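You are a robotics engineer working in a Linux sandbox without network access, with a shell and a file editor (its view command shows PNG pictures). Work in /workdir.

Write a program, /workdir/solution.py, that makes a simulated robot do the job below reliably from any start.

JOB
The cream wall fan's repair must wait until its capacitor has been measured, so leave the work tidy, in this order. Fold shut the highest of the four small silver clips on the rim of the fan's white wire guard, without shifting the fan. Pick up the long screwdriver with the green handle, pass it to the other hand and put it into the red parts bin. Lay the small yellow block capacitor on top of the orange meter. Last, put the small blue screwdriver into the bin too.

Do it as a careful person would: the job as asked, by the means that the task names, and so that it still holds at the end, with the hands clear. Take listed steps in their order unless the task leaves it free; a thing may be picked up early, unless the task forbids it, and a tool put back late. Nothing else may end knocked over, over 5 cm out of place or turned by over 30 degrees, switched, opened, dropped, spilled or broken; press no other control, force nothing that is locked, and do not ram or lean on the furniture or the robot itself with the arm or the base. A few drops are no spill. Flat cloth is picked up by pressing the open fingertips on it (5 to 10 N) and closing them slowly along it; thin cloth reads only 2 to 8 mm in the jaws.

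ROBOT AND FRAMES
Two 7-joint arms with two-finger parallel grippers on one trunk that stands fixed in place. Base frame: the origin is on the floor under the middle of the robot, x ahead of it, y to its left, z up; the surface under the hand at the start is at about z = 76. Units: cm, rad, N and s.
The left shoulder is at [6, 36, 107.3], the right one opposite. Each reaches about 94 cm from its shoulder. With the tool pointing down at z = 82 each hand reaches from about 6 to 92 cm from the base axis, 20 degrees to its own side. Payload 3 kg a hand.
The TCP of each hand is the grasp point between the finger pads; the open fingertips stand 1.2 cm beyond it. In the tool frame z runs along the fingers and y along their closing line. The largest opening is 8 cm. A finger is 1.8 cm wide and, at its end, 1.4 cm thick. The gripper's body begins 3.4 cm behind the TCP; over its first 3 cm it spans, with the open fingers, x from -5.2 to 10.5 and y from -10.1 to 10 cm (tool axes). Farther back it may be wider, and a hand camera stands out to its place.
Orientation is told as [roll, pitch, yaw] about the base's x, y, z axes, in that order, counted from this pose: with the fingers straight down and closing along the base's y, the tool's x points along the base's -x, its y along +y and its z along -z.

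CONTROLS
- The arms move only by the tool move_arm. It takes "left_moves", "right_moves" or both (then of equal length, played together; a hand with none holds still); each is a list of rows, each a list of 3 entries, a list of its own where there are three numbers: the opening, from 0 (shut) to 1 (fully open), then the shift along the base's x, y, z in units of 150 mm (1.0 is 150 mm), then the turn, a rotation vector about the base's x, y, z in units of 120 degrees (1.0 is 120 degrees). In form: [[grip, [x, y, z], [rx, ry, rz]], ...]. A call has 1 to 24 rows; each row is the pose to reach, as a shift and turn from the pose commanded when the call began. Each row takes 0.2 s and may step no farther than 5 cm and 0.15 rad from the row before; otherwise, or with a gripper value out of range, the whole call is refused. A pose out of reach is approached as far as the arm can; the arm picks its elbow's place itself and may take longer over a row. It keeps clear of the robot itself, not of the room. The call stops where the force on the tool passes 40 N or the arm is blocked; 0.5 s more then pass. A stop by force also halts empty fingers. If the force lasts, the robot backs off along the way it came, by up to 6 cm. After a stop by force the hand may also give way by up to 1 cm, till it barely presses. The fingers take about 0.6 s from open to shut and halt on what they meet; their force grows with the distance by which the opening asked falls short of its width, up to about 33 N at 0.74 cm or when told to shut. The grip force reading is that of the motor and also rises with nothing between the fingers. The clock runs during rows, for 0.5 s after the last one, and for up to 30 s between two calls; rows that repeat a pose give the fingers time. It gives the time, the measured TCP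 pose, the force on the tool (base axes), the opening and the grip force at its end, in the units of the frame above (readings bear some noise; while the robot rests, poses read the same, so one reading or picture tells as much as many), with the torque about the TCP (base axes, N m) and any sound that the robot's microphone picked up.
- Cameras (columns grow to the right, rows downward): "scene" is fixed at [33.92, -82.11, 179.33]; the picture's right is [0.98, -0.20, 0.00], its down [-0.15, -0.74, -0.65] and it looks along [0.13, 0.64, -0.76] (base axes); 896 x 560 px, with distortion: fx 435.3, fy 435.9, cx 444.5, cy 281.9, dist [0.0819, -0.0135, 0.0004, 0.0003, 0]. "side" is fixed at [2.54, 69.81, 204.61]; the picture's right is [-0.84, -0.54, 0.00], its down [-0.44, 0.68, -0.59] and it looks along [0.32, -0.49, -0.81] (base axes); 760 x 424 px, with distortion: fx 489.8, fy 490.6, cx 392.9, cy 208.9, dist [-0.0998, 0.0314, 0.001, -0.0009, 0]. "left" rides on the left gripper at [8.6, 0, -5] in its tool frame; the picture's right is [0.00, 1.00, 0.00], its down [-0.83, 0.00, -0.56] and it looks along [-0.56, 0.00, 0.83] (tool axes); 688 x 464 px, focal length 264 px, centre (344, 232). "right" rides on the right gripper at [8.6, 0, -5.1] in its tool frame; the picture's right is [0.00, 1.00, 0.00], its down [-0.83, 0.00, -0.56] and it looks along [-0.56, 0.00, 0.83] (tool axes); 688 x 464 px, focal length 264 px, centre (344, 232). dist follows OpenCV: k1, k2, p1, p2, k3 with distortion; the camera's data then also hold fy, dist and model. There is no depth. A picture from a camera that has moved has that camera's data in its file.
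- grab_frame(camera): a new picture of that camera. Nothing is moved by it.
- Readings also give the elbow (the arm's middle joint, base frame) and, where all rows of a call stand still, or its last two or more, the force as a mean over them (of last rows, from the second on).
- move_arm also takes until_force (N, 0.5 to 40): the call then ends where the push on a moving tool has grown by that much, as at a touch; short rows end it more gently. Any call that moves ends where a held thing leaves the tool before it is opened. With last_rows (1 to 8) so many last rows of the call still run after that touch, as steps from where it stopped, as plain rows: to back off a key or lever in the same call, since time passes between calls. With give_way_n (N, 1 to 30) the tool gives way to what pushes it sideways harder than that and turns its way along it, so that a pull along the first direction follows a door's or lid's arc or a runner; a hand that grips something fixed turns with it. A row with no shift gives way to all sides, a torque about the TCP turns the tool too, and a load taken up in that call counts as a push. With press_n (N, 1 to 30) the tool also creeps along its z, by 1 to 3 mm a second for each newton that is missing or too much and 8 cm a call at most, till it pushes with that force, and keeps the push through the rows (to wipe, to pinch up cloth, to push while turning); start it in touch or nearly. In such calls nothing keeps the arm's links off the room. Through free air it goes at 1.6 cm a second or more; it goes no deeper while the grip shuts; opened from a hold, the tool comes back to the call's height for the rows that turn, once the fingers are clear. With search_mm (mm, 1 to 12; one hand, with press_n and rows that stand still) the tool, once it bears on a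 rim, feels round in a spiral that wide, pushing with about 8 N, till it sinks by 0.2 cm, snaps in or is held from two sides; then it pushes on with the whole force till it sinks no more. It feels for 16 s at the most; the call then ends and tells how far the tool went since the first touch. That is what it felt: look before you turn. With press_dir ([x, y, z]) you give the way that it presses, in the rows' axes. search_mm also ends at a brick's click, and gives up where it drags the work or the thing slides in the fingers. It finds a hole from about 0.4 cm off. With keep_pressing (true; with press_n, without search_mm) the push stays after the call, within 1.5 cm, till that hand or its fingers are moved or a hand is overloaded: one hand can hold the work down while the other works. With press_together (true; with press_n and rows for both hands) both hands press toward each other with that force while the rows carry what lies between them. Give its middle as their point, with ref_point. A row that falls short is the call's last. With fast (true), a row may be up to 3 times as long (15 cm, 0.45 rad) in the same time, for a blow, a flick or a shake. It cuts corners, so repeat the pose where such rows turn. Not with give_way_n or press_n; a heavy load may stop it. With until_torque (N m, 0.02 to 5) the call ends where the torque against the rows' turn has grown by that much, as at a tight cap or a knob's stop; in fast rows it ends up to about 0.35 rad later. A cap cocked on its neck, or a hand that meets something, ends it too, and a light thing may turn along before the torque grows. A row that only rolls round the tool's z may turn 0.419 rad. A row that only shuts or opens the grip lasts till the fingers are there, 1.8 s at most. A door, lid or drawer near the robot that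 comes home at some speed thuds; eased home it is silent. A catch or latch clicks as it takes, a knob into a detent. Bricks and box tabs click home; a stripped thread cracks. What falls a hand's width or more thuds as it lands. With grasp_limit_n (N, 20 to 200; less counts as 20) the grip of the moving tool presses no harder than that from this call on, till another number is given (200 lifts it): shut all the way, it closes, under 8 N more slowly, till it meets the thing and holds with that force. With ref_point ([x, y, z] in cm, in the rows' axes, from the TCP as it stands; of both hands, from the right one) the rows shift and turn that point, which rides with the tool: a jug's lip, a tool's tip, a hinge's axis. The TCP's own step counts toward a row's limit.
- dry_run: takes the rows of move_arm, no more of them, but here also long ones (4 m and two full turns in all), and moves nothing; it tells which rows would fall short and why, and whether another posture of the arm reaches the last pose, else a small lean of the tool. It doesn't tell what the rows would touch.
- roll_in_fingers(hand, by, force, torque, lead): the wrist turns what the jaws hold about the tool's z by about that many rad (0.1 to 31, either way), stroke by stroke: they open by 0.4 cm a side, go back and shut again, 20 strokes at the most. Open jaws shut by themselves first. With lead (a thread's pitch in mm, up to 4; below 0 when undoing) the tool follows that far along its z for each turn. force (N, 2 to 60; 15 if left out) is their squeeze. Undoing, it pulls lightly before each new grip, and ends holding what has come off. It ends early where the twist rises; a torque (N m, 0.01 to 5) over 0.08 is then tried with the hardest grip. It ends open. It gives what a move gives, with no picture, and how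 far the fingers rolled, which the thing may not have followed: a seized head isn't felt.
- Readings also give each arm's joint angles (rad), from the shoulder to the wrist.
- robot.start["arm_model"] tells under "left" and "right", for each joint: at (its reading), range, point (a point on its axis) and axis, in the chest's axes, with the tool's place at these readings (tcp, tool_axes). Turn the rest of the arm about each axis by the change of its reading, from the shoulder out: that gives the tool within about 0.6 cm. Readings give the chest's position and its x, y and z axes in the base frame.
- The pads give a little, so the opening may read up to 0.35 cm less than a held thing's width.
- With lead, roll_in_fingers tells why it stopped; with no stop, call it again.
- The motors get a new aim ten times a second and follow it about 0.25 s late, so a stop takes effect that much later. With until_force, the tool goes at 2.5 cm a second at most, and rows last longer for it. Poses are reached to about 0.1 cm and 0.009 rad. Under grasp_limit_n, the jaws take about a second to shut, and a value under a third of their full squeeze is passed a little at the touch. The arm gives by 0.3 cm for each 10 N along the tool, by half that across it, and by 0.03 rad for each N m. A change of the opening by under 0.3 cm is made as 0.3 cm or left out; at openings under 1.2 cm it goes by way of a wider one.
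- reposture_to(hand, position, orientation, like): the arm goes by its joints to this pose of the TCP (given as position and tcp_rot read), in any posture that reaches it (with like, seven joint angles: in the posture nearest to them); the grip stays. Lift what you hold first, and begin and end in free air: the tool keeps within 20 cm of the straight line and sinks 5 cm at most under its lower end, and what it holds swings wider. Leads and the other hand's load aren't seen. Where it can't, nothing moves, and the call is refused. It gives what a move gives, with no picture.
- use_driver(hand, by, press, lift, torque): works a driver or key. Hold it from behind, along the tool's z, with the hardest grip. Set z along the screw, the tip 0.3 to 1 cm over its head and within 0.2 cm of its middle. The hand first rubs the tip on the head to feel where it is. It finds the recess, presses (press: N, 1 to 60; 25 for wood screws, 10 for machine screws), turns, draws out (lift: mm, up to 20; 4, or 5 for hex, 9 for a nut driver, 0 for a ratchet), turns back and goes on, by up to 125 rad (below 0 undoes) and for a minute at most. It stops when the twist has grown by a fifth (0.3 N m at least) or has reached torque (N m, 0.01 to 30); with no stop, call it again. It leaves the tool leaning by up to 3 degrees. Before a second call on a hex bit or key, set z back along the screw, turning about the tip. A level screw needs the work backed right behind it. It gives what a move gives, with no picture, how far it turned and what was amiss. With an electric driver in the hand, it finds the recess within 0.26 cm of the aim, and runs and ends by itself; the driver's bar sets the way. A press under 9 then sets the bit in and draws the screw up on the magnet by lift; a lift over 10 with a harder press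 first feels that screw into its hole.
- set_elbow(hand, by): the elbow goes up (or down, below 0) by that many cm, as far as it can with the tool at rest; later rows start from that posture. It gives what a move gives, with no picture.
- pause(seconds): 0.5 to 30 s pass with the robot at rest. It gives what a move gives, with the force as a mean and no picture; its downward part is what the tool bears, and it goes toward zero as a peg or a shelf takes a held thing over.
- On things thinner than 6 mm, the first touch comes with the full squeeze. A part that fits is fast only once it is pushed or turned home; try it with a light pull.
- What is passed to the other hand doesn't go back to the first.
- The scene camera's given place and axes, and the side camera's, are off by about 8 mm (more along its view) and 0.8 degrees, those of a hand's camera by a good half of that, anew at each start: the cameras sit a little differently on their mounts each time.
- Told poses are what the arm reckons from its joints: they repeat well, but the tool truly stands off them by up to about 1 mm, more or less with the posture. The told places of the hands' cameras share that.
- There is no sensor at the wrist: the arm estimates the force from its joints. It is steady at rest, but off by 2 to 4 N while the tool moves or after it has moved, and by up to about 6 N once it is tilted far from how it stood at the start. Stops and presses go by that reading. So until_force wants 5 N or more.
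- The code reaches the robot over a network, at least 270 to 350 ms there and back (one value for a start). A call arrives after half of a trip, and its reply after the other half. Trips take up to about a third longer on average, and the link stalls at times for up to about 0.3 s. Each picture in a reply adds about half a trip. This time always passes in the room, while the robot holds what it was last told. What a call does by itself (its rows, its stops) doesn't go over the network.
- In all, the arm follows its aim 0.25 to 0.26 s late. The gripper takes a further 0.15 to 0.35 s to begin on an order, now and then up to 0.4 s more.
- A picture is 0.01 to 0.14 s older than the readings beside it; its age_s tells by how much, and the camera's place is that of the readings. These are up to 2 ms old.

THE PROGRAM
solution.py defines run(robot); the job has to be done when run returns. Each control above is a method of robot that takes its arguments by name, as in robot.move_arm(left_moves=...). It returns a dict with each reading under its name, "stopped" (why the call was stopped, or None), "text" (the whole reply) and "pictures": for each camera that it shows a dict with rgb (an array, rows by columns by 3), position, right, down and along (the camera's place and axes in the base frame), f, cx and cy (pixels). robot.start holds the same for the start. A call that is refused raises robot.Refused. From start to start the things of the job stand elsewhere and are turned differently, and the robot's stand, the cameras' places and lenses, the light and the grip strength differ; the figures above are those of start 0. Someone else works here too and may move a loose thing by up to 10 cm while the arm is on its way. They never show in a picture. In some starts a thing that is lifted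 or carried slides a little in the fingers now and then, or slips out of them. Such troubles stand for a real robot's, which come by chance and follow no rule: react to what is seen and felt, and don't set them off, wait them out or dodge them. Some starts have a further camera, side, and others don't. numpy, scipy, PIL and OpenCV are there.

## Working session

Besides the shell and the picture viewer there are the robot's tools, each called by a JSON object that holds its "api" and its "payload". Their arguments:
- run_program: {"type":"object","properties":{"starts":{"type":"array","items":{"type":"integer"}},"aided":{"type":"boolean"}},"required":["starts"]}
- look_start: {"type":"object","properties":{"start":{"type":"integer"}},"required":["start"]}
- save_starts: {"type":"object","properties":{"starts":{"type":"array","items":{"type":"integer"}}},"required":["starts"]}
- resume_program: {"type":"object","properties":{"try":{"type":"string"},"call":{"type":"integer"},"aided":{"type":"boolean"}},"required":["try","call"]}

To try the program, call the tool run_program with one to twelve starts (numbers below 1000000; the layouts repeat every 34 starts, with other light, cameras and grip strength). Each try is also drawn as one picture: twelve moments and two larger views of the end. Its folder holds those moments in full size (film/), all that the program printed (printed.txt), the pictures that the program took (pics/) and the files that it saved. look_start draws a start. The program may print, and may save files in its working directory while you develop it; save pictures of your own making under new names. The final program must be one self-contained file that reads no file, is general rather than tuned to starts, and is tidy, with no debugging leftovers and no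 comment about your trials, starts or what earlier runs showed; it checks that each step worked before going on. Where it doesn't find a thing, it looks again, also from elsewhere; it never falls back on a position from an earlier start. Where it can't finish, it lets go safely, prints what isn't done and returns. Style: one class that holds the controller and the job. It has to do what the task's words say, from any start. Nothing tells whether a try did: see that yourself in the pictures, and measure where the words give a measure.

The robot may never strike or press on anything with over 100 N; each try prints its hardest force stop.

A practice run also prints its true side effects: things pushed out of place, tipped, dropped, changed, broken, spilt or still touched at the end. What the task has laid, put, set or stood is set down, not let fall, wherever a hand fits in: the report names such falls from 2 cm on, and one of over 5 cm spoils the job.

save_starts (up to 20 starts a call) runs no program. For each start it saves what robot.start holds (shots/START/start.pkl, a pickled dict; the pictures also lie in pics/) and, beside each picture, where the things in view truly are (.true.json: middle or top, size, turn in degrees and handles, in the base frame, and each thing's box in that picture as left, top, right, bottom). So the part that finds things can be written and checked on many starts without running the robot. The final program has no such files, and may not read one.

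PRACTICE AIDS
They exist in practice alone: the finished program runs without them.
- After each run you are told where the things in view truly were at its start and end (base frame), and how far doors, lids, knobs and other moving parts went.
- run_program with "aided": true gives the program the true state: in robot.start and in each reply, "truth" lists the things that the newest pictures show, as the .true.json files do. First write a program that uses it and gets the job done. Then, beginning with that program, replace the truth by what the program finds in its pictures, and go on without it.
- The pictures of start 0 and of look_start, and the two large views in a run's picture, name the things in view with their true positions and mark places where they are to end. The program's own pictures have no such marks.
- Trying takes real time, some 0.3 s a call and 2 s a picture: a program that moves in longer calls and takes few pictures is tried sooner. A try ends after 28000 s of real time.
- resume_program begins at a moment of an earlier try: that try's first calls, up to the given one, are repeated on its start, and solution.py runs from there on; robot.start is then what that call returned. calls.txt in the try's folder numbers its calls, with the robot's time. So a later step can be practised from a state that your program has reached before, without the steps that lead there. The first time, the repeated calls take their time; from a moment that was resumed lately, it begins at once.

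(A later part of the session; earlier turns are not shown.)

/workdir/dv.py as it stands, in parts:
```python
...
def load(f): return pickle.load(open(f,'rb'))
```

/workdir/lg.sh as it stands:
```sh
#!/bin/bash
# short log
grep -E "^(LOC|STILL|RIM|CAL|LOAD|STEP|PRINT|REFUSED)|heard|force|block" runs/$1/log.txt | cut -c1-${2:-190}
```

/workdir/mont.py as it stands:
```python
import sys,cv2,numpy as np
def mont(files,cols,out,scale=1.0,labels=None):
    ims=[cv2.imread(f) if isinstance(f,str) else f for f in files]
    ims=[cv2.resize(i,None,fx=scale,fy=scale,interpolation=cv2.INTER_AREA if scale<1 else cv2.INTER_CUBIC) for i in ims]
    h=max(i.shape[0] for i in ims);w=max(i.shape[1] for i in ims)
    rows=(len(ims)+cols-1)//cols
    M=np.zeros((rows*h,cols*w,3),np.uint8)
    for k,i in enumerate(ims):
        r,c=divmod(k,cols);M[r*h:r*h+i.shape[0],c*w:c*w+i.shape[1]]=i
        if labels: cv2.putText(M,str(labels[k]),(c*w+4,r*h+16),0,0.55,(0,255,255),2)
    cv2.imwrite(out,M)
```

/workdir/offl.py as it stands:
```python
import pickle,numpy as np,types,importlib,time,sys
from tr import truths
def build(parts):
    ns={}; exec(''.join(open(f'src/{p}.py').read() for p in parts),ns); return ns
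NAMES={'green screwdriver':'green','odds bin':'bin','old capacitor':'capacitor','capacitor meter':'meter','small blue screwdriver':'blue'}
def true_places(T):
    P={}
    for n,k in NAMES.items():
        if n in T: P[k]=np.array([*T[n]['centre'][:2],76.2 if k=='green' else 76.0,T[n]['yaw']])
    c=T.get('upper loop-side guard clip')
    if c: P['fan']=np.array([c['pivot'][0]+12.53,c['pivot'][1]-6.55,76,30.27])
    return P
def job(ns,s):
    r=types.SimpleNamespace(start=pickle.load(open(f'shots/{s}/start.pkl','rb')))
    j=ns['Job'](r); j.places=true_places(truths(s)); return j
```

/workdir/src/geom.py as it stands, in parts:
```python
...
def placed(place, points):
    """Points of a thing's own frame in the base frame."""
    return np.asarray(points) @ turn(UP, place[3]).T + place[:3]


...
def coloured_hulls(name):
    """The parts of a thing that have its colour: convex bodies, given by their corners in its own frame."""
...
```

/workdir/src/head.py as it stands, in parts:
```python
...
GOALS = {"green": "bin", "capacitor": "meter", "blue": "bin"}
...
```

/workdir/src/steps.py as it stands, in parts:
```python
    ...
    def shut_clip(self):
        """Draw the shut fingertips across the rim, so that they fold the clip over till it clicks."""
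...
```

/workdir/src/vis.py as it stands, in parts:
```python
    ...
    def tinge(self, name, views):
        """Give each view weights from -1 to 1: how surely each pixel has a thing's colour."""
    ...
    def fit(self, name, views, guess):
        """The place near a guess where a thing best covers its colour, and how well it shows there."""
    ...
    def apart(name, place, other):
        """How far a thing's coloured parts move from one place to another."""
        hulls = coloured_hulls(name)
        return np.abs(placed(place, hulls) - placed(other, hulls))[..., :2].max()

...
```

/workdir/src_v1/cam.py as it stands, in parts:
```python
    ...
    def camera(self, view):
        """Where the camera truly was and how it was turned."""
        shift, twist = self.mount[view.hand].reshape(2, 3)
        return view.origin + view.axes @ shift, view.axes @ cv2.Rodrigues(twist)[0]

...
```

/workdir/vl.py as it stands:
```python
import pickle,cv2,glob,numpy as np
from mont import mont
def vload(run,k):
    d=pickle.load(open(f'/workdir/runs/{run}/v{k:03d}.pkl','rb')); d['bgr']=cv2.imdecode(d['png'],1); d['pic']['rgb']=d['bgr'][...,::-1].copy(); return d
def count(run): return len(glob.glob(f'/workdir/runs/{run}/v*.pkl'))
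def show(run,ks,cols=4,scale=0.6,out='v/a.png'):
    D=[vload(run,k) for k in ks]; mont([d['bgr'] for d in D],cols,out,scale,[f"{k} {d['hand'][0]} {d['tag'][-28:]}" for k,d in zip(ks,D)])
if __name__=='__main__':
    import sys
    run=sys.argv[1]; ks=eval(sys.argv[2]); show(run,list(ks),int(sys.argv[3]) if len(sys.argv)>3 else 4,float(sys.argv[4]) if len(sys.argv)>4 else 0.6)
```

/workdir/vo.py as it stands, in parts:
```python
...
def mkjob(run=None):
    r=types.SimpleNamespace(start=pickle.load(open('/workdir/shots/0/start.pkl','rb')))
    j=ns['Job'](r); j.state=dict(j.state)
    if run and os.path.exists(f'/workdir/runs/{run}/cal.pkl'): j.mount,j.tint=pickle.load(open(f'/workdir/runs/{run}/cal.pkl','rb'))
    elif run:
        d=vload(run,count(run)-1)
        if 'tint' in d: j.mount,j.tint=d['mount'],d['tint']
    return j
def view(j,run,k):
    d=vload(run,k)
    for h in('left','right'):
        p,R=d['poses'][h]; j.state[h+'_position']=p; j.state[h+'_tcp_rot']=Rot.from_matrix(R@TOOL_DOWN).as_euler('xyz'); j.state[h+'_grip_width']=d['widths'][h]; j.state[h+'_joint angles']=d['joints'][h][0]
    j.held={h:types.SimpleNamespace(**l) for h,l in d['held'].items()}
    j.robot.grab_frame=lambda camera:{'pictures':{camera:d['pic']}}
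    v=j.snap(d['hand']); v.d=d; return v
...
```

View /workdir/v/a.png

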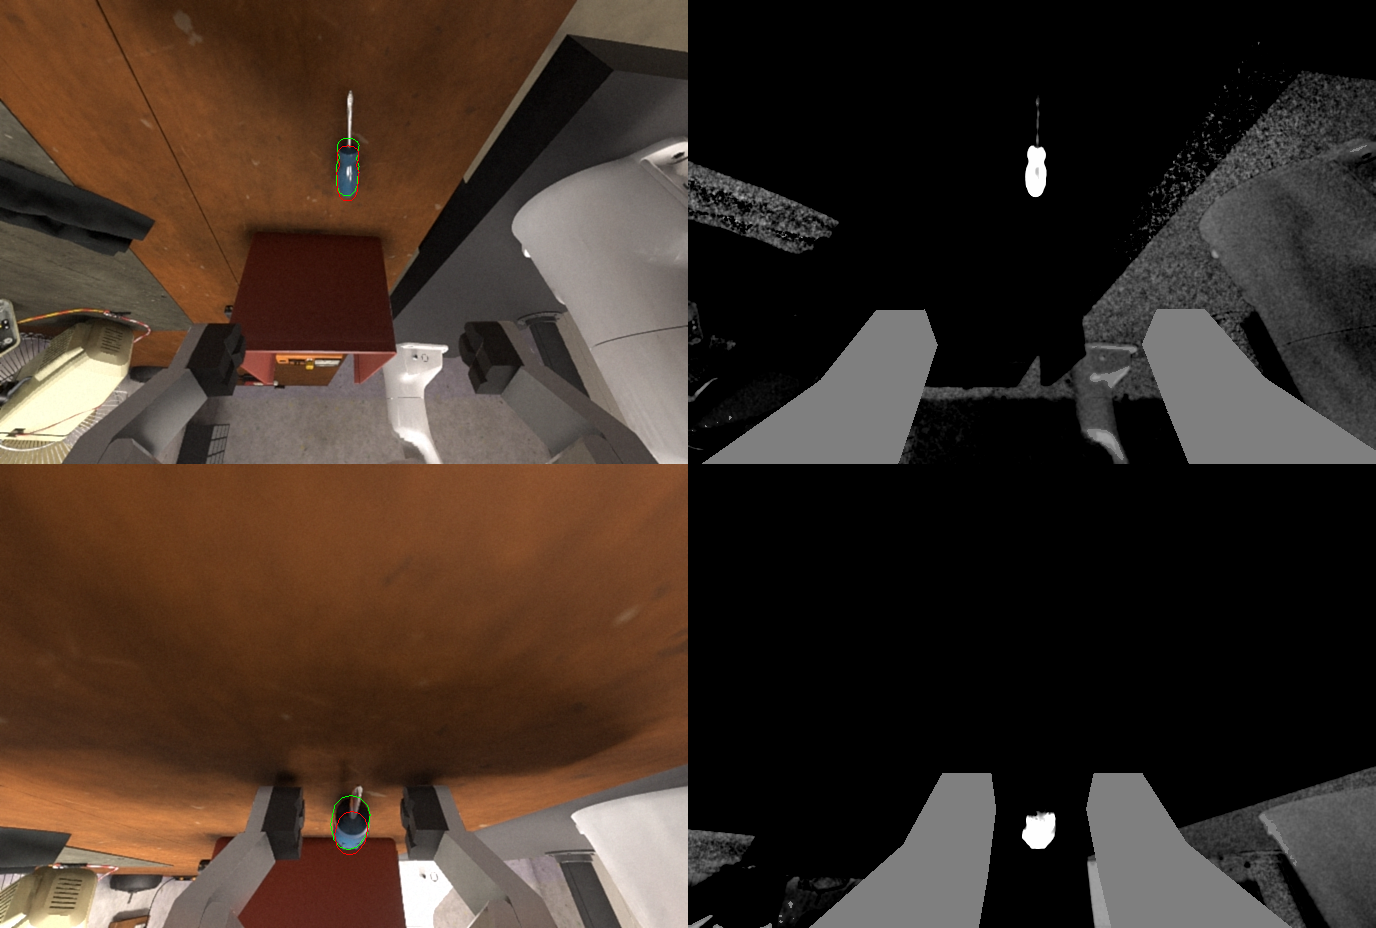

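```bash
cd /workdir && cat > t25.py <<'E'
from vo import *
import glob,collections
R=sorted(os.path.basename(p) for p in glob.glob('runs/01[23]_start*'))
out=collections.defaultdict(list)
for run in R:
    j=mkjob(run); T={'left':[],'right':[]}
    for k in range(count(run)):
        d=pickle.load(open(f'runs/{run}/v{k:03d}.pkl','rb'))
        if k<12 :
            v=view(j,run,k); g=v.rgb[~v.clear]; g=g[(g.min(1) > 0.65 * g.max(1)) & (g.min(1) > 60) & (g.max(1) < 245)]
            T[v.hand].append(np.median(g/g[:,1:2],0)[[0,2]] if len(g) else [9,9])
        if not d['tag'].endswith('still_there'): continue
        v=view(j,run,k)
        if d['tag'].startswith('pick'):
            p=d['poses'][v.hand][0]; name=min((n for n in('green','blue','capacitor') if n in d['places']),key=lambda n:np.linalg.norm(d['places'][n][:3]-p))
        else: name=GOALS[d['held'][v.hand]['name']]
        before=d['places'][name]; j.tinge(name,[v]); place,score=j.fit(name,[v],before)
        h=coloured_hulls(name); was,now=placed(before,h),placed(place,h); s=was-j.camera(v)[0]; s/=np.linalg.norm(s,axis=-1,keepdims=True)
        out[name].append('%s:%.2f/%.1f/%.1f'%(run[9:],score,j.apart(name,place,before),np.linalg.norm(np.cross(now-was,s),axis=-1).max()))
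    print(run,[ (np.round(np.median(T[h],0),2).tolist(),np.round(np.ptp(T[h],axis=0),2).tolist()) for h in T])
for n in out: print(n,' '.join(out[n]))
E
python3 t25.py
```

```text
012_start15 [([1.0099999904632568, 0.9599999785423279], [0.019999999552965164, 0.019999999552965164]), ([1.0, 0.9599999785423279], [0.009999999776482582, 0.009999999776482582])]
012_start19 [([1.1100000143051147, 0.9200000166893005], [0.029999999329447746, 0.029999999329447746]), ([1.0499999523162842, 0.9599999785423279], [0.029999999329447746, 0.019999999552965164])]
012_start2 [([1.0199999809265137, 0.9700000286102295], [0.029999999329447746, 0.029999999329447746]), ([1.0199999809265137, 0.9700000286102295], [0.019999999552965164, 0.009999999776482582])]
012_start3 [([1.0199999809265137, 0.949999988079071], [0.03999999910593033, 0.029999999329447746]), ([1.0199999809265137, 0.9399999976158142], [0.019999999552965164, 0.009999999776482582])]
012_start4 [([0.9900000095367432, 0.9900000095367432], [0.029999999329447746, 0.029999999329447746]), ([1.0399999618530273, 0.9700000286102295], [0.019999999552965164, 0.029999999329447746])]
013_start1 [([1.0099999904632568, 0.9599999785423279], [0.029999999329447746, 0.019999999552965164]), ([0.8700000047683716, 1.0499999523162842], [0.019999999552965164, 0.07000000029802322])]
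013_start12 [([0.9800000190734863, 0.9800000190734863], [0.03999999910593033, 0.029999999329447746]), ([1.0, 0.9700000286102295], [0.029999999329447746, 0.019999999552965164])]
013_start14 [([1.0199999809265137, 0.9599999785423279], [0.03999999910593033, 0.03999999910593033]), ([1.0, 0.9599999785423279], [0.019999999552965164, 0.019999999552965164])]
013_start16 [([1.0199999809265137, 0.9300000071525574], [0.05000000074505806, 0.029999999329447746]), ([1.0299999713897705, 0.9200000166893005], [0.029999999329447746, 0.019999999552965164])]
013_start18 [([0.9900000095367432, 0.9800000190734863], [0.029999999329447746, 0.019999999552965164]), ([1.0499999523162842, 0.9599999785423279], [0.029999999329447746, 0.029999999329447746])]
013_start22 [([1.0399999618530273, 0.9700000286102295], [0.03999999910593033, 0.019999999552965164]), ([1.0299999713897705, 0.9700000286102295], [0.009999999776482582, 0.009999999776482582])]
013_start29 [([1.0700000524520874, 0.9300000071525574], [0.05999999865889549, 0.029999999329447746]), ([1.0700000524520874, 0.9200000166893005], [0.05000000074505806, 0.019999999552965164])]
013_start30 [([1.059999942779541, 0.9800000190734863], [0.03999999910593033, 0.029999999329447746]), ([1.0399999618530273, 0.9700000286102295], [0.019999999552965164, 0.029999999329447746])]
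013_start33 [([1.0199999809265137, 0.9700000286102295], [0.029999999329447746, 0.009999999776482582]), ([1.0499999523162842, 0.9599999785423279], [0.019999999552965164, 0.019999999552965164])]
013_start5 [([1.0199999809265137, 1.0], [0.029999999329447746, 0.019999999552965164]), ([1.0399999618530273, 1.0], [0.029999999329447746, 0.009999999776482582])]
013_start8 [([1.0199999809265137, 0.9300000071525574], [0.019999999552965164, 0.019999999552965164]), ([1.0700000524520874, 0.9100000262260437], [0.05000000074505806, 0.029999999329447746])]
green 15:0.94/0.1/0.1 19:0.95/0.0/0.0 2:0.95/0.0/0.1 2:0.96/0.0/0.0 3:0.94/0.1/0.1 4:0.96/0.1/0.1 1:0.95/0.1/0.1 12:0.96/0.1/0.1 14:0.96/0.1/0.1 16:0.94/0.1/0.1 18:0.93/0.0/0.0 29:0.93/0.1/0.1 30:0.94/0.1/0.1 5:0.91/0.1/0.1
bin 15:0.78/0.8/0.8 15:0.87/0.5/0.5 19:0.75/0.4/0.4 19:0.85/0.4/0.5 2:0.80/0.1/0.1 2:0.84/0.6/0.7 3:0.79/0.2/0.2 3:0.85/0.5/0.5 4:0.78/0.4/0.5 4:0.85/0.5/0.6 1:0.77/0.3/0.3 1:0.85/0.5/0.5 12:0.79/0.3/0.3 12:0.78/0.8/0.8 14:0.78/0.4/0.5 14:0.84/0.2/0.2 16:0.87/0.4/0.5 18:0.80/0.2/0.2 29:0.75/0.5/0.6 29:0.83/0.5/0.5 30:0.78/0.1/0.2 30:0.87/0.4/0.4 5:0.79/0.3/0.3 5:0.87/0.5/0.5
capacitor 15:0.86/7.1/5.8 15:0.76/0.0/0.0 19:0.91/0.3/0.1 2:0.92/0.1/0.1 3:0.86/0.1/0.1 4:0.66/0.1/0.1 1:0.48/0.1/0.1 12:0.71/0.5/0.3 14:0.84/0.2/0.1 16:0.95/0.1/0.1 18:0.92/0.1/0.1 29:0.00/9.1/8.3 29:0.82/0.1/0.1 30:0.91/0.0/0.0 5:0.82/0.0/0.0
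meter 15:0.83/0.2/0.2 19:0.87/0.4/0.4 2:0.72/0.2/0.2 3:0.66/0.1/0.1 4:0.79/0.2/0.2 1:0.91/0.2/0.2 12:0.89/0.1/0.1 14:0.90/0.3/0.2 16:0.75/0.2/0.2 18:0.81/0.1/0.1 29:0.91/0.3/0.3 30:0.83/0.3/0.3 5:0.91/0.3/0.3
blue 15:0.61/0.3/0.3 19:0.68/0.2/0.1 2:0.59/0.1/0.1 3:0.80/0.2/0.2 4:0.59/0.1/0.1 1:0.81/0.1/0.1 12:0.71/0.3/0.2 14:0.60/0.7/0.6 16:-0.05/7.2/6.4 16:0.77/0.1/0.1 18:0.80/2.4/0.6 18:0.79/2.5/0.6 18:0.80/2.3/0.6 18:0.79/2.3/0.6 18:0.75/2.5/0.6 18:0.80/2.4/0.6 18:0.81/2.2/0.5 18:0.82/2.2/0.6 18:0.79/2.3/0.6 29:0.71/0.1/0.1 30:-0.08/8.3/8.3 30:0.70/0.1/0.1 5:0.84/0.1/0.1
```

```bash
cd /workdir && ls runs | tr '\n' ' '; ls runs/013_start33 | head -20; grep -n "shut_clip\|RIM\|PRINT" runs/013_start33/log.txt | cut -c1-170 | head -50
```

```text
003_start0 004_start0 005_start0 006_start0 007_start0 008_start0 008_start1 009_start0 010_start0 010_start15 010_start19 010_start2 010_start29 010_start4 010_start6 010_start7 011_start0 011_start2 012_start15 012_start19 012_start2 012_start3 012_start4 013_start1 013_start12 013_start14 013_start16 013_start18 013_start22 013_start29 013_start30 013_start33 013_start5 013_start8 014_start33 015_start33 016_start33 017_start33 018_start33 019_start33 020_start33 021_start33 022_start22 022_start29 022_start3 022_start33 022_start40 022_start41 022_start42 022_start43 022_start6 022_start8 calls.txt
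film
film.png
log.txt
pics
printed.txt
solution.py
v000.pkl
v001.pkl
v002.pkl
v003.pkl
v004.pkl
v005.pkl
v006.pkl
v007.pkl
v008.pkl
v009.pkl
v010.pkl
v011.pkl
v012.pkl
37:  86 shut_clip.look_at.travel.swing l [73.8, 16.5, 118.0] F[1, 1, 1] w8.01 q[0.4, 0.3, -0.0, 1.4, -0.3, 1.2, -2.2] 
38:  [pic 12 left shut_clip.look_at]
39:  88 shut_clip.look_at.travel.swing l [73.2, 14.9, 117.3] F[2, 0, 1] w8.01 q[0.4, 0.4, -0.0, 1.4, -0.5, 1.2, -2.5] 
40:  [pic 13 left shut_clip.look_at]
41:  91 shut_clip.look_at.travel.swing l [74.0, 10.8, 115.0] F[3, -1, 0] w8.01 q[0.6, 0.6, -0.1, 1.0, -0.7, 1.6, -2.4] 
42:  [pic 14 left shut_clip.look_at]
43:  94 shut_clip.look_at.travel.swing l [71.2, 10.9, 112.7] F[2, 1, 1] w8.01 q[0.6, 0.4, -0.1, 1.5, -1.0, 1.3, -2.0] 
44:  [pic 15 left shut_clip.look_at]
45:RIM [ 80.75  33.1   76.   126.94] clarity 0.27 [-21.19   6.    12.61]
46:  100 shut_clip.find.look_at.travel.glide l [71.1, 10.8, 116.9] F[2, 0, 0] w8.01 q[0.6, 0.4, -0.0, 1.5, -1.0, 1.3, -2.0] 
47:  106 shut_clip.find.look_at.travel.swing l [85.2, 47.9, 117.0] F[1, 1, 2] w8.01 q[-0.3, 0.8, 0.0, 0.7, 0.7, 1.4, 1.3] 
48:  107 shut_clip.find.look_at.travel.glide l [85.1, 47.9, 108.1] F[2, 1, 3] w8.01 q[-0.3, 0.8, 0.0, 1.0, 0.8, 1.3, 1.2] 
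49:  [pic 16 left shut_clip.find.look_at]
51:PRINT Trying to shut the clip: the guard's rim did not show clearly.
52:  116 shut_clip.look_at.travel.swing l [85.7, 39.2, 118.0] F[0, 0, 0] w8.01 q[-0.2, 0.7, 0.2, 0.9, -0.1, 1.2, -3.1] 
53:  [pic 17 left shut_clip.look_at]
54:  120 shut_clip.look_at.travel.swing l [82.4, 34.4, 114.4] F[2, 1, 0] w8.01 q[0.1, 0.4, -0.0, 1.6, -0.7, 0.6, -2.5] 
55:  [pic 18 left shut_clip.look_at]
56:  127 shut_clip.look_at.travel.swing l [85.6, 35.5, 117.4] F[1, 1, 0] w8.01 q[0.1, 0.5, -0.1, 1.4, -0.5, 0.8, 0.8] 
57:  [pic 19 left shut_clip.look_at]
58:  132 shut_clip.look_at.travel.swing l [83.3, 37.4, 116.2] F[2, -1, 0] w8.01 q[-0.1, 0.4, 0.1, 1.6, -0.0, 0.5, -1.6] 
59:  [pic 20 left shut_clip.look_at]
60:RIM [106.51  30.96  76.    30.48] clarity 1.09 [-0.05 -0.    0.03]
61:  138 shut_clip.grip l [83.3, 37.4, 116.2] F[2, -1, 0] w0.0 q[-0.1, 0.4, 0.1, 1.6, -0.0, 0.5, -1.6] 
62:  141 shut_clip.go_to.travel.swing l [85.2, 39.7, 111.0] F[1, 0, 2] w0.0 q[-0.1, 0.5, 0.1, 1.5, 0.8, 0.5, -0.4] 
63:  142 shut_clip.glide l [89.1, 37.6, 107.2] F[3, 0, 2] w0.0 q[-0.1, 0.6, 0.1, 1.4, 0.8, 0.5, -0.3] 
64:  144 shut_clip.glide l [90.7, 36.9, 105.4] F[1, 0, 2] w0.0 q[-0.1, 0.7, 0.1, 1.3, 0.8, 0.5, -0.3] 
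65:  146 shut_clip.glide l [91.6, 37.6, 106.2] F[0, -1, 1] w0.0 q[-0.1, 0.7, 0.0, 1.2, 0.8, 0.5, -0.3] 
66:  147 shut_clip.glide l [91.9, 37.6, 106.4] F[0, -1, 2] w0.0 q[-0.1, 0.8, 0.0, 1.2, 0.8, 0.5, -0.3] 
67:  148 shut_clip.glide l [92.0, 37.6, 106.5] F[1, 0, 0] w0.0 q[-0.1, 0.8, 0.0, 1.2, 0.8, 0.5, -0.3] 
68:  149 shut_clip.glide l [92.2, 37.7, 106.5] F[2, -1, 2] w0.0 q[-0.1, 0.8, 0.0, 1.2, 0.8, 0.5, -0.3] 
69:  150 shut_clip.glide l [92.2, 37.9, 106.7] F[0, 0, 3] w0.0 q[-0.1, 0.8, 0.0, 1.2, 0.8, 0.5, -0.3] 
70:  152 shut_clip.glide l [92.3, 37.8, 106.7] F[1, 0, 2] w0.0 q[-0.1, 0.8, 0.0, 1.2, 0.8, 0.6, -0.2] 
71:  152 shut_clip.glide l [92.5, 38.0, 106.8] F[0, -1, 1] w0.0 q[-0.1, 0.8, 0.0, 1.2, 0.8, 0.6, -0.3] 
72:  154 shut_clip.glide l [92.7, 38.1, 107.0] F[1, 0, 2] w0.0 q[-0.1, 0.8, 0.0, 1.2, 0.8, 0.6, -0.2] 
73:  155 shut_clip.glide l [92.7, 38.1, 107.0] F[2, 0, 2] w0.0 q[-0.1, 0.8, 0.0, 1.2, 0.8, 0.6, -0.2] 
74:  157 shut_clip.glide l [92.9, 38.2, 107.0] F[1, 0, 1] w0.0 q[-0.1, 0.8, 0.0, 1.1, 0.7, 0.6, -0.2] 
75:  159 shut_clip.shift.glide l [92.1, 38.2, 107.1] F[2, 0, 2] w0.0 q[-0.1, 0.8, 0.0, 1.2, 0.8, 0.6, -0.2] 
76:  160 shut_clip.glide l [89.1, 37.7, 107.0] F[1, 0, 1] w0.0 q[-0.1, 0.6, 0.1, 1.4, 0.8, 0.5, -0.3] 
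77:  162 shut_clip.glide l [90.8, 36.7, 105.3] F[2, 0, 3] w0.0 q[-0.1, 0.7, 0.1, 1.3, 0.8, 0.5, -0.3] 
78:  164 shut_clip.glide l [92.0, 37.5, 106.1] F[2, 1, 2] w0.0 q[-0.1, 0.8, 0.0, 1.2, 0.8, 0.5, -0.3] 
79:  165 shut_clip.glide l [92.1, 37.5, 106.1] F[0, 1, 2] w0.0 q[-0.1, 0.8, 0.0, 1.2, 0.8, 0.5, -0.3] 
80:  166 shut_clip.glide l [92.1, 37.6, 106.4] F[1, -1, 2] w0.0 q[-0.1, 0.8, 0.0, 1.2, 0.8, 0.5, -0.2] 
81:  167 shut_clip.glide l [92.3, 37.7, 106.3] F[2, 1, 2] w0.0 q[-0.1, 0.8, 0.0, 1.2, 0.8, 0.5, -0.3] 
82:  168 shut_clip.glide l [92.4, 37.7, 106.4] F[2, 0, 2] w0.0 q[-0.1, 0.8, 0.0, 1.2, 0.7, 0.6, -0.2] 
83:  169 shut_clip.glide l [92.6, 37.9, 106.6] F[1, 0, 1] w0.0 q[-0.1, 0.8, 0.0, 1.2, 0.8, 0.6, -0.2] 
84:  170 shut_clip.glide l [92.8, 37.8, 106.6] F[1, -1, 2] w0.0 q[-0.1, 0.8, 0.0, 1.2, 0.7, 0.6, -0.2] 
85:  171 shut_clip.glide l [92.8, 38.0, 106.7] F[2, 0, 2] w0.0 q[-0.1, 0.8, 0.0, 1.2, 0.7, 0.6, -0.2] 
86:  172 shut_clip.glide l [92.9, 38.0, 106.8] F[1, 0, 1] w0.0 q[-0.1, 0.8, 0.0, 1.1, 0.7, 0.6, -0.2] 
87:  173 shut_clip.glide l [93.1, 38.1, 106.8] F[1, -2, 1] w0.0 q[-0.1, 0.8, 0.0, 1.1, 0.7, 0.6, -0.2] 
```

```bash
cd /workdir && for r in 014 015 016 017 018 019 020 021; do echo "== $r"; head -c 900 runs/${r}_start33/printed.txt; echo; tail -12 runs/${r}_start33/solution.py | cut -c1-220 | head -12; done 2>&1 | head -120
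```

```text
== 014

import cv2
def run(robot):
    cv2.imwrite('s.png',robot.grab_frame(camera='scene')['pictures']['scene']['rgb'][...,::-1])
    cv2.imwrite('l.png',robot.grab_frame(camera='left')['pictures']['left']['rgb'][...,::-1])
== 015
upper loop-side guard clip [94.5, 37.5, 105.7] {'centre': [94.3, 37.9, 106.3]}
fan rotor [106.8, 30.6, 93.0] {'centre': [106.1, 30.2, 92.5]}
fan rotor [107.0, 30.4, 93.0] {'centre': [106.2, 30.0, 92.5]}

def run(robot):
    r=robot.grab_frame(camera='scene'); r2=robot.grab_frame(camera='left')
    for t in r['truth']+r2['truth']:
        if 'loop-side' in t['name'] and 'upper' in t['name'] or 'rotor' in t['name']: print(t['name'],t.get('pivot'),{k:v for k,v in t.items() if k in('value','position','turned','q','opening','centre')})
== 016
fan rotor [108.2, 28.7, 93.0] {'centre': [107.4, 28.4, 92.5]}
upper loop-side guard clip [97.2, 37.2, 105.6] {'centre': [97.1, 37.7, 106.3]}
fan rotor [108.3, 28.5, 93.0] {'centre': [107.5, 28.2, 92.5]}

def run(robot):
    r=robot.grab_frame(camera='scene'); r2=robot.grab_frame(camera='left')
    for t in r['truth']+r2['truth']:
        if 'loop-side' in t['name'] and 'upper' in t['name'] or 'rotor' in t['name']: print(t['name'],t.get('pivot'),{k:v for k,v in t.items() if k in('value','position','turned','q','opening','centre')})
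== 017
[91.93, 37.63, 106.54] [-0.681, -0.536, 0.529]
[('fan r', [106.5, 30.9, 93.0], [105.8, 30.5, 92.5])]
[('fan r', [106.5, 30.9, 93.0], [105.8, 30.5, 92.5])]
[('fan r', [106.5, 30.9, 93.0], [105.8, 30.5, 92.5])]
[('fan r', [106.5, 30.9, 93.0], [105.8, 30.5, 92.5])]

import numpy as np
def run(robot):
    print(robot.start['left_position'],robot.start['left_tcp_rot'])
    for k in range(4):
        r=robot.grab_frame(camera='left'); o=[]
        for t in r['truth']:
            if 'loop-side' in t['name'] and 'upper' in t['name'] or 'rotor' in t['name']: o.append((t['name'][:5],t.get('pivot'),t['centre']))
        print(o); robot.pause(seconds=4)
== 018
[92.24, 37.87, 106.69] [-0.688, -0.541, 0.541]
[('fan r', [106.6, 30.9, 93.0], [105.8, 30.5, 92.5])]
[('upper', [96.4, 37.4, 105.6], [96.2, 37.8, 106.3]), ('fan r', [107.9, 29.1, 93.0], [107.1, 28.8, 92.5])]
[('upper', [98.7, 36.9, 105.6], [98.5, 37.4, 106.2]), ('fan r', [109.0, 27.2, 93.0], [108.2, 27.0, 92.5])]
[('upper', [100.7, 36.2, 105.6], [100.6, 36.7, 106.2]), ('fan r', [109.8, 25.3, 93.0], [109.0, 25.2, 92.5])]

import numpy as np
def run(robot):
    print(robot.start['left_position'],robot.start['left_tcp_rot'])
    for k in range(4):
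        r=robot.grab_frame(camera='left'); o=[]
        for t in r['truth']:
            if 'loop-side' in t['name'] and 'upper' in t['name'] or 'rotor' in t['name']: o.append((t['name'][:5],t.get('pivot'),t['centre']))
        print(o); robot.pause(seconds=4)
== 019
-0.4 [-0.36  0.68 -0.01] [ 1.1 -0.6] False
-0.23 [-0.19  0.76  0.06] [2.2 0.1] False
-0.06 [-0.11  0.67 -0.04] [ 2.4 -0.4] False
0.11 [ 0.15  0.71 -0.05] [ 1.3 -0.1] False
0.28 [0.23 0.74 0.05] [1.9 0.5] False
0.45 [ 0.55  0.69 -0.04] [1.8 1.3] False
0.62 [0.55 0.68 0.04] [1.3 0.9] False
0.79 [0.84 0.68 0.02] [1.1 0.4] True
[('upper l', [94.3, 37.9, 106.3], None), ('fan rot', [105.8, 30.5, 92.5], None), ('wall fa', [109.7, 7.0, 87.8], -59.0)]
[('upper l', [94.3, 37.9, 106.3], None), ('fan rot', [105.8, 30.5, 92.5], None), ('wall fa', [109.7, 7.0, 87.8], -59.0)]

    def fan():
        r=robot.grab_frame(camera='scene')
        return [(t['name'][:7],t['centre'],t.get('yaw')) for t in r['truth'] if t['name'] in('wall fan','fan rotor','upper loop-side guard clip')]
    H=0.7
    j.glide(hand,tips_at(-1.9,3),rot); j.glide(hand,tips_at(-1.9,H),rot,step=0.5,until_force=6)
    for lead in np.arange(-0.4,1.3,0.17):
        j.glide(hand,tips_at(lead,H),rot,step=0.3,until_force=6)
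        d=j.pose(hand)[0]-tips_at(0,0)
        print(round(lead,2),np.round([d@axis,d@radial,d@np.cross(radial,axis)],2),np.round(j.state['left_wrist_force']@np.c_[axis,radial],1),j.clicked)
        if j.clicked: break
    j.shift(hand, 0.6 * (radial - axis), step=0.3); j.glide(hand, tips_at(-1.9, 3), rot, step=1.0)
    print(fan()); robot.pause(seconds=8); print(fan())
== 020
[-0.29  0.7  -0.03] [ 1.2 -0.4] [('wall fa', [109.7, 7.0, 87.8], -59.0)]
[-0.19  0.7  -0.  ] [1.4 1.6] [('wall fa', [109.7, 7.0, 87.8], -59.0)]
[-0.01  0.72  0.  ] [ 1.5 -0.3] [('wall fa', [109.7, 7.0, 87.8], -59.0)]
[-0.01  0.72  0.  ] [ 1.3 -0.1] [('wall fa', [109.7, 7.0, 87.8], -59.0)]
[ 0.07  0.72 -0.03] [2.3 0.2] [('wall fa', [109.7, 7.0, 87.8], -59.0)]
[ 0.25  0.72 -0.06] [ 1.2 -0.1] [('wall fa', [109.7, 7.0, 87.8], -59.0)]
[ 0.25  0.72 -0.06] [1.1 0.1] [('wall fa', [109.7, 7.0, 87.8], -59.0)]
[ 0.4   0.71 -0.02] [0.8 0.4] [('wall fa', [109.7, 7.0, 87.8], -59.0)]
[ 0.49  0.73 -0.04] [ 1.9 -0.1] [('wall fa', [109.7, 7.0, 87.8], -59.0)]
[('upper l', [93.9, 37.9, 106.3], None), ('fan rot', [105.9, 30.5, 92.5], None), ('wall fa', [109.7, 7.0, 87.8], -59.0)]
[('upper l', [93.9, 37.9, 106.3], None), ('fan rot', [105.9, 30.5, 92.5], None), ('wall fa', [109.7, 7.0, 87.8], -59.0)]

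    def fan():
        r=robot.grab_frame(camera='scene')
        return [(t['name'][:7],t['centre'],t.get('yaw')) for t in r['truth'] if t['name'] in('wall fan','fan rotor','upper loop-side guard clip')]
    H=0.7
    j.glide(hand,tips_at(-1.9,3),rot); j.glide(hand,tips_at(-1.9,H),rot,step=0.5,until_force=6)
    j.glide(hand,tips_at(-0.4,H),rot,step=0.3)
    for k in range(9):
        robot.move_arm(left_moves=[[0,(axis*0.012*(i+1)/15).tolist(),[0,0,0]] for i in range(8)]); j.command('pause',seconds=2)
        d=j.pose(hand)[0]-tips_at(0,0)
        print(np.round([d@axis,d@radial,d@np.cross(radial,axis)],2),np.round(j.state['left_wrist_force']@np.c_[axis,radial],1),fan()[-1:])
    j.shift(hand, 0.6 * (radial - axis), step=0.3); j.glide(hand, tips_at(-1.9, 3), rot, step=1.0)
    print(fan()); robot.pause(seconds=8); print(fan())
== 021
[ 0.68  0.67 -0.06] [ 0.8 -0.6] [('fan rot', [105.9, 30.5, 92.5], None), ('wall fa', [109.7, 7.0, 87.8], -59.0)]
[0.77 0.68 0.02] [-0.2  0.5] [('fan rot', [105.9, 30.5, 92.5], None), ('wall fa', [109.7, 7.0, 87.8], -59.0)]
[0.89 0.68 0.05] [ 0.9 -0.3] [('fan rot', [105.9, 30.5, 92.5], None), ('wall fa', [109.7, 7.0, 87.8], -59.0)]
[0.95 0.69 0.01] [ 2.  -0.3] [('fan rot', [105.9, 30.5, 92.5], None), ('wall fa', [109.7, 7.0, 87.8], -59.0)]
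[ 1.07  0.64 -0.02] [-2.2  0.9] [('fan rot', [105.9, 30.5, 92.5], None), ('wall fa', [109.7, 7.0, 87.8], -59.0)]
[ 1.07  0.65 -0.03] [-2.2  0.7] [('fan rot', [105.9, 30.5, 92.5], None), ('wall fa', [109.7, 7.0, 87.8], -59.0)]
[ 1.12  0.63 -0.06] [-4.2  0.4] [('fan rot', [105.9, 30.5, 92.5], None), ('wall fa', [109.8, 7.0, 87.8], -59.0)]
[ 1.23  0.59 -0.04] [-4.1 -0.5] [('fan rot', [106.0, 30.5, 92.5], None), ('wall fa', [109.8, 7.0, 87.7], -59.0)]
[ 1.3
        r=robot.grab_frame(camera='scene')
        return [(t['name'][:7],t['centre'],t.get('yaw')) for t in r['truth'] if t['name'] in('wall fan','fan rotor','upper loop-side guard clip')]
    H=0.7
    j.glide(hand,tips_at(-1.9,3),rot); j.glide(hand,tips_at(-1.9,H),rot,step=0.5,until_force=6)
    j.glide(hand,tips_at(-0.4,H),rot,step=0.3)
    j.glide(hand,tips_at(0.6,H),rot,step=0.1)
    for k in range(12):
```

```bash
cd /workdir && for r in runs/01[123]_start*; do python3 - "$r" <<'E'
import sys,re
L=[l for l in open(sys.argv[1]+'/log.txt')]
try:
    i=max(k for k,l in enumerate(L) if l.startswith('RIM'))
    G=[l for l in L[i:] if ' shut_clip.glide' in l or ' shut_clip.shift' in l]
    k=[n for n,l in enumerate(G) if 'click' in l]
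    print(sys.argv[1][5:],L[i][L[i].index('clarity'):].strip(),'click at lead',[round(-0.4+0.17*(n-2),2) for n in k],[re.search(r'F\[[^\]]*\]',l).group() for l in G[max(0,k[0]-1):k[0]+1]] if k else '')
except Exception as e: print(sys.argv[1],e)
E
done
```

```text
011_start0 clarity 1.40 [-0.09  0.02  0.04] click at lead [0.79] ['F[-1, 1, 0]', 'F[-1, 1, 0]']
011_start2 clarity 1.10 [-0.05 -0.01  0.04] click at lead [0.79] ['F[-5, 2, 1]', 'F[-5, 3, 1]']
012_start15 clarity 1.42 [ 0.   -0.07  0.06] click at lead [0.62] ['F[0, -1, 0]', 'F[0, -1, 0]']
012_start19 clarity 1.24 [-0.12  0.03  0.06] click at lead [0.79] ['F[-2, -1, 1]', 'F[-2, -1, 0]']
012_start2 clarity 1.12 [-0.07 -0.01  0.06] click at lead [0.79] ['F[-5, 3, 1]', 'F[-3, 2, 1]']
012_start3 clarity 1.25 [-0.11 -0.02  0.1 ] click at lead [0.62] ['F[-1, -1, -1]', 'F[0, 0, -2]']
012_start4 clarity 1.23 [ 0.06 -0.01 -0.07] click at lead [0.79] ['F[0, -1, -1]', 'F[0, -1, 0]']
013_start1 clarity 1.25 [-0.07  0.03  0.01] click at lead [1.64] ['F[-2, 1, -1]', 'F[-1, 1, -1]']
013_start12 clarity 1.18 [-0.08 -0.01  0.08] click at lead [0.62] ['F[0, -1, -2]', 'F[1, -1, -2]']
013_start14 clarity 1.24 [-0.14 -0.01  0.13] click at lead [0.96] ['F[2, -1, -2]', 'F[3, 0, -2]']
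013_start16 clarity 1.16 [-0.08 -0.06  0.13] click at lead [0.62] ['F[-2, 0, -1]', 'F[0, 0, -2]']
013_start18 clarity 1.27 [ 0.04 -0.   -0.05] click at lead [0.62] ['F[-3, 0, -2]', 'F[-1, 1, -2]']
runs/013_start22 max() iterable argument is empty
013_start29 clarity 1.19 [-0.12 -0.03  0.12] click at lead [0.79] ['F[2, 0, 2]', 'F[2, 0, 1]']
013_start30 clarity 1.28 [ 0.01  0.02 -0.06] click at lead [0.79] ['F[-1, -2, -1]', 'F[-3, -3, -2]']
013_start33 clarity 0.31 [-5.71  4.32  0.26] click at lead [] 
013_start5 clarity 1.23 [-0.12 -0.02  0.12] click at lead [0.96] ['F[1, 2, -2]', 'F[0, 2, -2]']
013_start8 clarity 0.27 [-39.     1.36  35.12] click at lead [] 
```

```bash
cd /workdir && grep -n "shut_clip\.\(glide\|shift\)\|RIM" runs/013_start1/log.txt | cut -c1-190; grep -n "shut_clip\.\(glide\|shift\)\|RIM" runs/013_start14/log.txt | cut -c1-100
```

```text
45:RIM [96.45 30.93 76.   30.26] clarity 1.25 [-0.07  0.03  0.01]
48:  105 shut_clip.glide l [79.1, 37.6, 107.1] F[-1, 1, -1] w0.0 q[-0.1, 0.3, 0.1, 1.8, 1.0, 0.4, -0.6] 
49:  107 shut_clip.glide l [80.6, 37.0, 105.5] F[0, 0, 0] w0.0 q[-0.1, 0.4, 0.1, 1.8, 1.1, 0.4, -0.6] 
50:  109 shut_clip.glide l [81.6, 37.5, 106.2] F[0, 2, 0] w0.0 q[-0.1, 0.4, 0.1, 1.7, 1.0, 0.4, -0.6] stopped in row 5 (left hand): the force on the tool changed by as much
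51:  111 shut_clip.shift.glide l [80.7, 37.5, 106.2] F[0, 1, -1] w0.0 q[-0.1, 0.4, 0.1, 1.8, 1.1, 0.4, -0.6] 
52:  112 shut_clip.glide l [79.2, 37.7, 107.1] F[-1, 1, -1] w0.0 q[-0.1, 0.3, 0.1, 1.8, 1.1, 0.4, -0.6] 
53:  114 shut_clip.glide l [80.4, 37.0, 105.7] F[-2, 1, 0] w0.0 q[-0.1, 0.4, 0.1, 1.8, 1.1, 0.4, -0.6] 
54:  115 shut_clip.glide l [81.6, 37.7, 106.4] F[-1, 0, 0] w0.0 q[-0.1, 0.4, 0.1, 1.7, 1.0, 0.4, -0.6] 
55:  116 shut_clip.glide l [81.6, 37.8, 106.6] F[0, 0, 0] w0.0 q[-0.1, 0.4, 0.1, 1.7, 1.0, 0.4, -0.6] 
56:  117 shut_clip.glide l [81.9, 37.8, 106.6] F[0, 1, -1] w0.0 q[-0.1, 0.4, 0.1, 1.7, 1.0, 0.4, -0.5] 
57:  118 shut_clip.glide l [81.9, 37.8, 106.8] F[0, 0, -1] w0.0 q[-0.1, 0.4, 0.1, 1.7, 1.0, 0.4, -0.5] 
58:  119 shut_clip.glide l [82.1, 38.0, 106.8] F[-1, 0, -1] w0.0 q[-0.1, 0.4, 0.1, 1.7, 1.0, 0.4, -0.5] 
59:  120 shut_clip.glide l [82.2, 38.0, 106.9] F[-1, 0, -2] w0.0 q[-0.1, 0.4, 0.1, 1.7, 1.0, 0.4, -0.5] 
60:  121 shut_clip.glide l [82.3, 38.1, 107.0] F[-1, 1, -1] w0.0 q[-0.1, 0.4, 0.1, 1.7, 1.0, 0.4, -0.5] 
61:  123 shut_clip.glide l [82.4, 38.2, 107.1] F[-2, 1, -1] w0.0 q[-0.1, 0.4, 0.1, 1.7, 1.0, 0.4, -0.5] 
62:  124 shut_clip.glide l [82.5, 38.3, 107.1] F[-1, 1, -1] w0.0 q[-0.1, 0.4, 0.0, 1.7, 1.0, 0.4, -0.5]  heard: click
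63:  125 shut_clip.shift.glide l [81.7, 38.2, 107.3] F[0, 0, -1] w0.0 q[-0.1, 0.4, 0.1, 1.7, 1.0, 0.4, -0.5] 
64:  126 shut_clip.glide l [79.1, 37.8, 107.0] F[-1, 0, -1] w0.0 q[-0.1, 0.3, 0.1, 1.8, 1.1, 0.4, -0.6] 
65:  128 shut_clip.glide l [75.0, 39.8, 111.0] F[0, 0, -1] w0.0 q[-0.1, 0.2, 0.1, 2.0, 1.0, 0.5, -0.6] 
45:RIM [96.49 30.88 76.   30.67] clarity 1.24 [-0.14 -0.01  0.13]
48:  108 shut_clip.glide l [79.1, 37.4, 107.1] F[1, 1, -2] w0.0 q[-0.1, 0.3, 0.1, 1.8, 1.0, 0.4, -0.
49:  110 shut_clip.glide l [80.6, 36.8, 105.6] F[0, -1, 0] w0.0 q[-0.1, 0.4, 0.1, 1.8, 1.1, 0.4, -0.
50:  112 shut_clip.glide l [81.6, 37.5, 106.2] F[1, -2, -1] w0.0 q[-0.1, 0.4, 0.0, 1.7, 1.0, 0.4, -0
51:  113 shut_clip.glide l [81.8, 37.5, 106.4] F[2, -1, -1] w0.0 q[-0.1, 0.4, 0.0, 1.7, 1.0, 0.4, -0
52:  114 shut_clip.glide l [81.9, 37.6, 106.4] F[2, -2, -1] w0.0 q[-0.1, 0.4, 0.0, 1.7, 1.0, 0.4, -0
53:  115 shut_clip.glide l [82.0, 37.6, 106.5] F[2, -1, -1] w0.0 q[-0.1, 0.4, 0.0, 1.7, 1.0, 0.4, -0
54:  116 shut_clip.glide l [82.3, 37.7, 106.7] F[0, -1, -1] w0.0 q[-0.1, 0.4, 0.0, 1.7, 1.0, 0.4, -0
55:  117 shut_clip.glide l [82.3, 37.8, 106.8] F[2, -1, -2] w0.0 q[-0.1, 0.4, 0.0, 1.7, 1.0, 0.4, -0
56:  118 shut_clip.glide l [82.4, 37.8, 106.8] F[1, 0, -2] w0.0 q[-0.1, 0.4, 0.0, 1.7, 1.0, 0.4, -0.
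57:  119 shut_clip.glide l [82.6, 38.0, 106.9] F[2, -1, -2] w0.0 q[-0.1, 0.4, 0.0, 1.7, 1.0, 0.4, -0
58:  120 shut_clip.glide l [82.8, 38.0, 107.0] F[3, 0, -2] w0.0 q[-0.1, 0.4, 0.0, 1.7, 1.0, 0.4, -0.
59:  121 shut_clip.shift.glide l [81.8, 38.0, 107.1] F[3, 0, -1] w0.0 q[-0.1, 0.4, 0.0, 1.7, 1.0, 0.
60:  123 shut_clip.glide l [79.1, 37.5, 107.0] F[1, 0, -2] w0.0 q[-0.1, 0.3, 0.1, 1.8, 1.1, 0.4, -0.
61:  124 shut_clip.glide l [75.1, 39.6, 111.0] F[1, 0, -1] w0.0 q[-0.1, 0.2, 0.0, 2.0, 1.0, 0.5, -0.
```

```bash
cd /workdir && ./lg.sh 013_start16 200 | sed -n '12,40p'; ls runs/013_start16/film | tail -4; grep -n "pic " runs/013_start16/log.txt | tail -18
```

```text
STEP shut the clip
RIM [91.47 30.7  76.   29.86] clarity 1.16 [-0.08 -0.06  0.13]
  120 shut_clip.glide l [77.5, 37.8, 106.8] F[0, 0, -2] w0.0 q[-0.1, 0.3, 0.1, 1.9, 1.1, 0.4, -0.6]  heard: click
STEP pass the green screwdriver over and put it in the bin
LOC green [83.2, -15.3, 76.0, 11.3] err [0.04, -0.01, -0.2, 0.26] [(1.06, 83, -15, 11), (0.81, 74, -17, 191)]
LOC green [83.2, -15.3, 76.0, 11.5] err [-0.05, 0.02, -0.2, 0.52] [(1.04, 83, -15, 12), (0.78, 74, -17, 191)]
STILL green score 0.94 apart 0.12 err [-0.05, 0.02, -0.2, 0.52]
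LOAD False [ 0.2 -5.4 -0.2] -0.97 -0.95 [-0.  -0.  -0.1]
LOAD False [-0.3 -5.5  0.4] -0.82 -0.70 [-0.1 -0.   0.1]
  210 put.travel.carry l [44.2, -6.1, 108.0] F[1, 0, -2] w0.0 q[0.5, -0.0, 0.2, 2.1, 0.7, 0.9, -0.7] stopped in row 23 (left hand): the held thing left the tool; the comma heard: thud
PRINT Trying to pass the green screwdriver over and put it in the bin: the green left the left hand.
LOC green [32.8, 2.9, 76.7, 443.9] err [-0.19, 0.5, 0.8, 1.92] [(1.0, 33, 3, 444), (1.0, 33, 3, 84), (0.99, 33, 3, 84)]
STEP lay the capacitor on the meter
LOC capacitor [31.8, 15.2, 76.0, 111.6] err [0.01, -0.06, 0.0, -0.42] [(0.97, 32, 15, 112)]
REFUSED reposture_to right it found no way there; nothing moved [31.69992073481221, 15.561722752488487, 92.03492424049175]
REFUSED reposture_to right it found no way there; nothing moved [31.69992073481221, 15.561722752488487, 92.03492424049175]
REFUSED reposture_to right it found no way there; nothing moved [31.69992073481221, 15.561722752488487, 92.03492424049175]
PRINT Trying to lay the capacitor on the meter: the right arm found no way.
LOC capacitor [31.8, 15.2, 76.0, 111.6] err [-0.01, -0.08, 0.0, -0.42] [(0.97, 32, 15, 112)]
LOC capacitor [31.9, 15.2, 76.0, 112.2] err [0.07, -0.08, 0.0, 0.17] [(0.96, 32, 15, 112)]
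STILL capacitor score 0.95 apart 0.05 err [0.07, -0.08, 0.0, 0.17]
STILL meter score 0.75 apart 0.17 err [0.1, -0.06, 0.0, -0.25]
  290 put.glide l [43.6, 37.1, 81.7] F[-1, 0, 2] w1.94 q[0.3, 0.3, -0.1, 2.5, -0.8, 1.0, -0.4] stopped in row 9 (left hand): the force on the tool changed by as much
LOC meter [43.8, 37.5, 76.0, 111.1] err [0.06, -0.18, 0.0, 0.1] [(0.86, 44, 38, 111), (0.4, 41, 35, 313)]
LOC capacitor [43.1, 38.6, 79.6, -69.2] err [0.1, -0.1, 0.0, -0.17] [(0.95, 43, 39, -69)]
STEP put the blue screwdriver in the bin
LOC blue [41.9, -19.5, 76.0, 43.8] err [0.04, -0.1, 0.0, -0.18] [(0.88, 42, -20, 44), (0.75, 39, -22, 225)]
LOC bin [28.8, -0.7, 76.0, 179.2] err [-0.02, 0.01, 0.0, 0.15] [(0.91, 29, -1, 179), (0.87, 29, -2, 359), (0.87, 29, -2, 359)]
LOC blue [42.0, -19.4, 76.0, 45.2] err [0.06, 0.04, 0.0, 1.18] [(0.93, 42, -19, 45), (0.76, 39, -22, 225)]
08_231s.png
09_292s.png
10_349s.png
11_406s.png
86:  [pic 21 left hand_over.check_load.check_load]
100:  [pic 22 right find.look_at]
106:  [pic 23 left find.look_at]
120:  [pic 24 left find.look_at]
123:  [pic 25 left pick]
128:  [pic 26 left pick.still_there]
136:  [pic 27 left put.still_there]
146:  [pic 28 left look_at]
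152:  [pic 29 right find.look_at]
155:  [pic 30 right pick.find.look_at]
158:  [pic 31 right pick]
163:  [pic 32 right pick.still_there]
169:  [pic 33 right find.look_at]
172:  [pic 34 right pick.find.look_at]
175:  [pic 35 right pick]
180:  [pic 36 right pick.still_there]
187:  [pic 37 right put.still_there]
196:  [pic 38 right look_at]
```

```bash
cd /workdir && python3 vl.py 013_start16 "[22,23,30,38]" 2 1.0; sed -n 86,108p runs/013_start16/log.txt | cut -c1-200
```

```text
  [pic 21 left hand_over.check_load.check_load]
LOAD False [-0.3 -5.5  0.4] -0.82 -0.70 [-0.1 -0.   0.1]
  190 hand_over.glide l [75.9, -5.0, 88.6] F[1, 2, -2] w5.02 q[0.4, 0.9, 0.1, 1.5, 2.3, 0.6, -0.8] 
  192 hand_over.grip l [76.0, -5.0, 88.6] F[0, 1, -3] w0.46 q[0.4, 0.9, 0.1, 1.5, 2.3, 0.6, -0.8] 
  194 hand_over.release.grip r [72.5, -17.7, 90.4] F[-1, 0, -1] w3.95 q[0.4, 0.7, -0.3, 1.6, 1.0, 1.1, 1.6] 
  195 hand_over.release.shift.glide r [72.6, -19.4, 92.5] F[-1, -2, -2] w3.95 q[0.3, 0.6, -0.3, 1.6, 1.0, 1.2, 1.6] 
  197 hand_over.release.shift.glide r [73.0, -23.5, 97.3] F[1, 1, 0] w3.95 q[0.3, 0.6, -0.3, 1.6, 0.9, 1.3, 1.6] 
  201 put.park.go_to.travel.swing r [30.0, -78.0, 124.0] F[1, -1, 1] w3.95 q[-1.1, -0.2, -0.0, 1.9, 0.0, 1.5, -1.0] 
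  204 put.travel.glide l [76.0, -5.0, 108.1] F[1, 0, -4] w0.46 q[0.4, 0.6, 0.1, 1.5, 2.1, 0.4, -0.4] 
  210 put.travel.carry l [44.2, -6.1, 108.0] F[1, 0, -2] w0.0 q[0.5, -0.0, 0.2, 2.1, 0.7, 0.9, -0.7] stopped in row 23 (left hand): the held thing left the tool; the comma heard: thud
PRINT Trying to pass the green screwdriver over and put it in the bin: the green left the left hand.
  214 find.look_at.park.go_to.travel.swing l [30.0, 78.0, 124.0] F[0, 2, -1] w0.0 q[-1.1, -0.2, 0.0, 1.9, 0.0, 1.5, -1.1] 
  219 find.look_at.travel.swing r [41.8, 0.6, 104.3] F[0, -1, 0] w3.95 q[0.7, 0.1, 0.0, 1.9, 0.1, 1.4, 0.2] 
  220 find.look_at.grip r [41.8, 0.6, 104.3] F[0, -1, -1] w7.94 q[0.7, 0.1, 0.0, 1.9, 0.1, 1.4, 0.2] 
  [pic 22 right find.look_at]
LOC green [32.8, 2.9, 76.7, 443.9] err [-0.19, 0.5, 0.8, 1.92] [(1.0, 33, 3, 444), (1.0, 33, 3, 84), (0.99, 33, 3, 84)]
STEP lay the capacitor on the meter
  227 find.look_at.park.go_to.travel.swing r [30.0, -78.0, 124.0] F[0, -1, 1] w7.94 q[-1.1, -0.2, 0.0, 1.9, 0.0, 1.5, -1.1] 
  231 find.look_at.travel.swing l [37.4, 12.0, 104.3] F[1, 1, 2] w0.0 q[0.6, -0.2, 0.0, 2.3, 0.0, 1.4, 0.1] 
  234 find.look_at.grip l [37.3, 12.0, 104.3] F[1, 1, 2] w8.02 q[0.6, -0.2, 0.0, 2.3, 0.0, 1.4, 0.1] 
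  [pic 23 left find.look_at]
LOC capacitor [31.8, 15.2, 76.0, 111.6] err [0.01, -0.06, 0.0, -0.42] [(0.97, 32, 15, 112)]
  242 pick.park.go_to.travel.swing l [29.9, 78.0, 124.0] F[0, 0, 0] w8.02 q[-1.1, -0.2, 0.0, 1.9, 0.0, 1.5, -1.1] 
```

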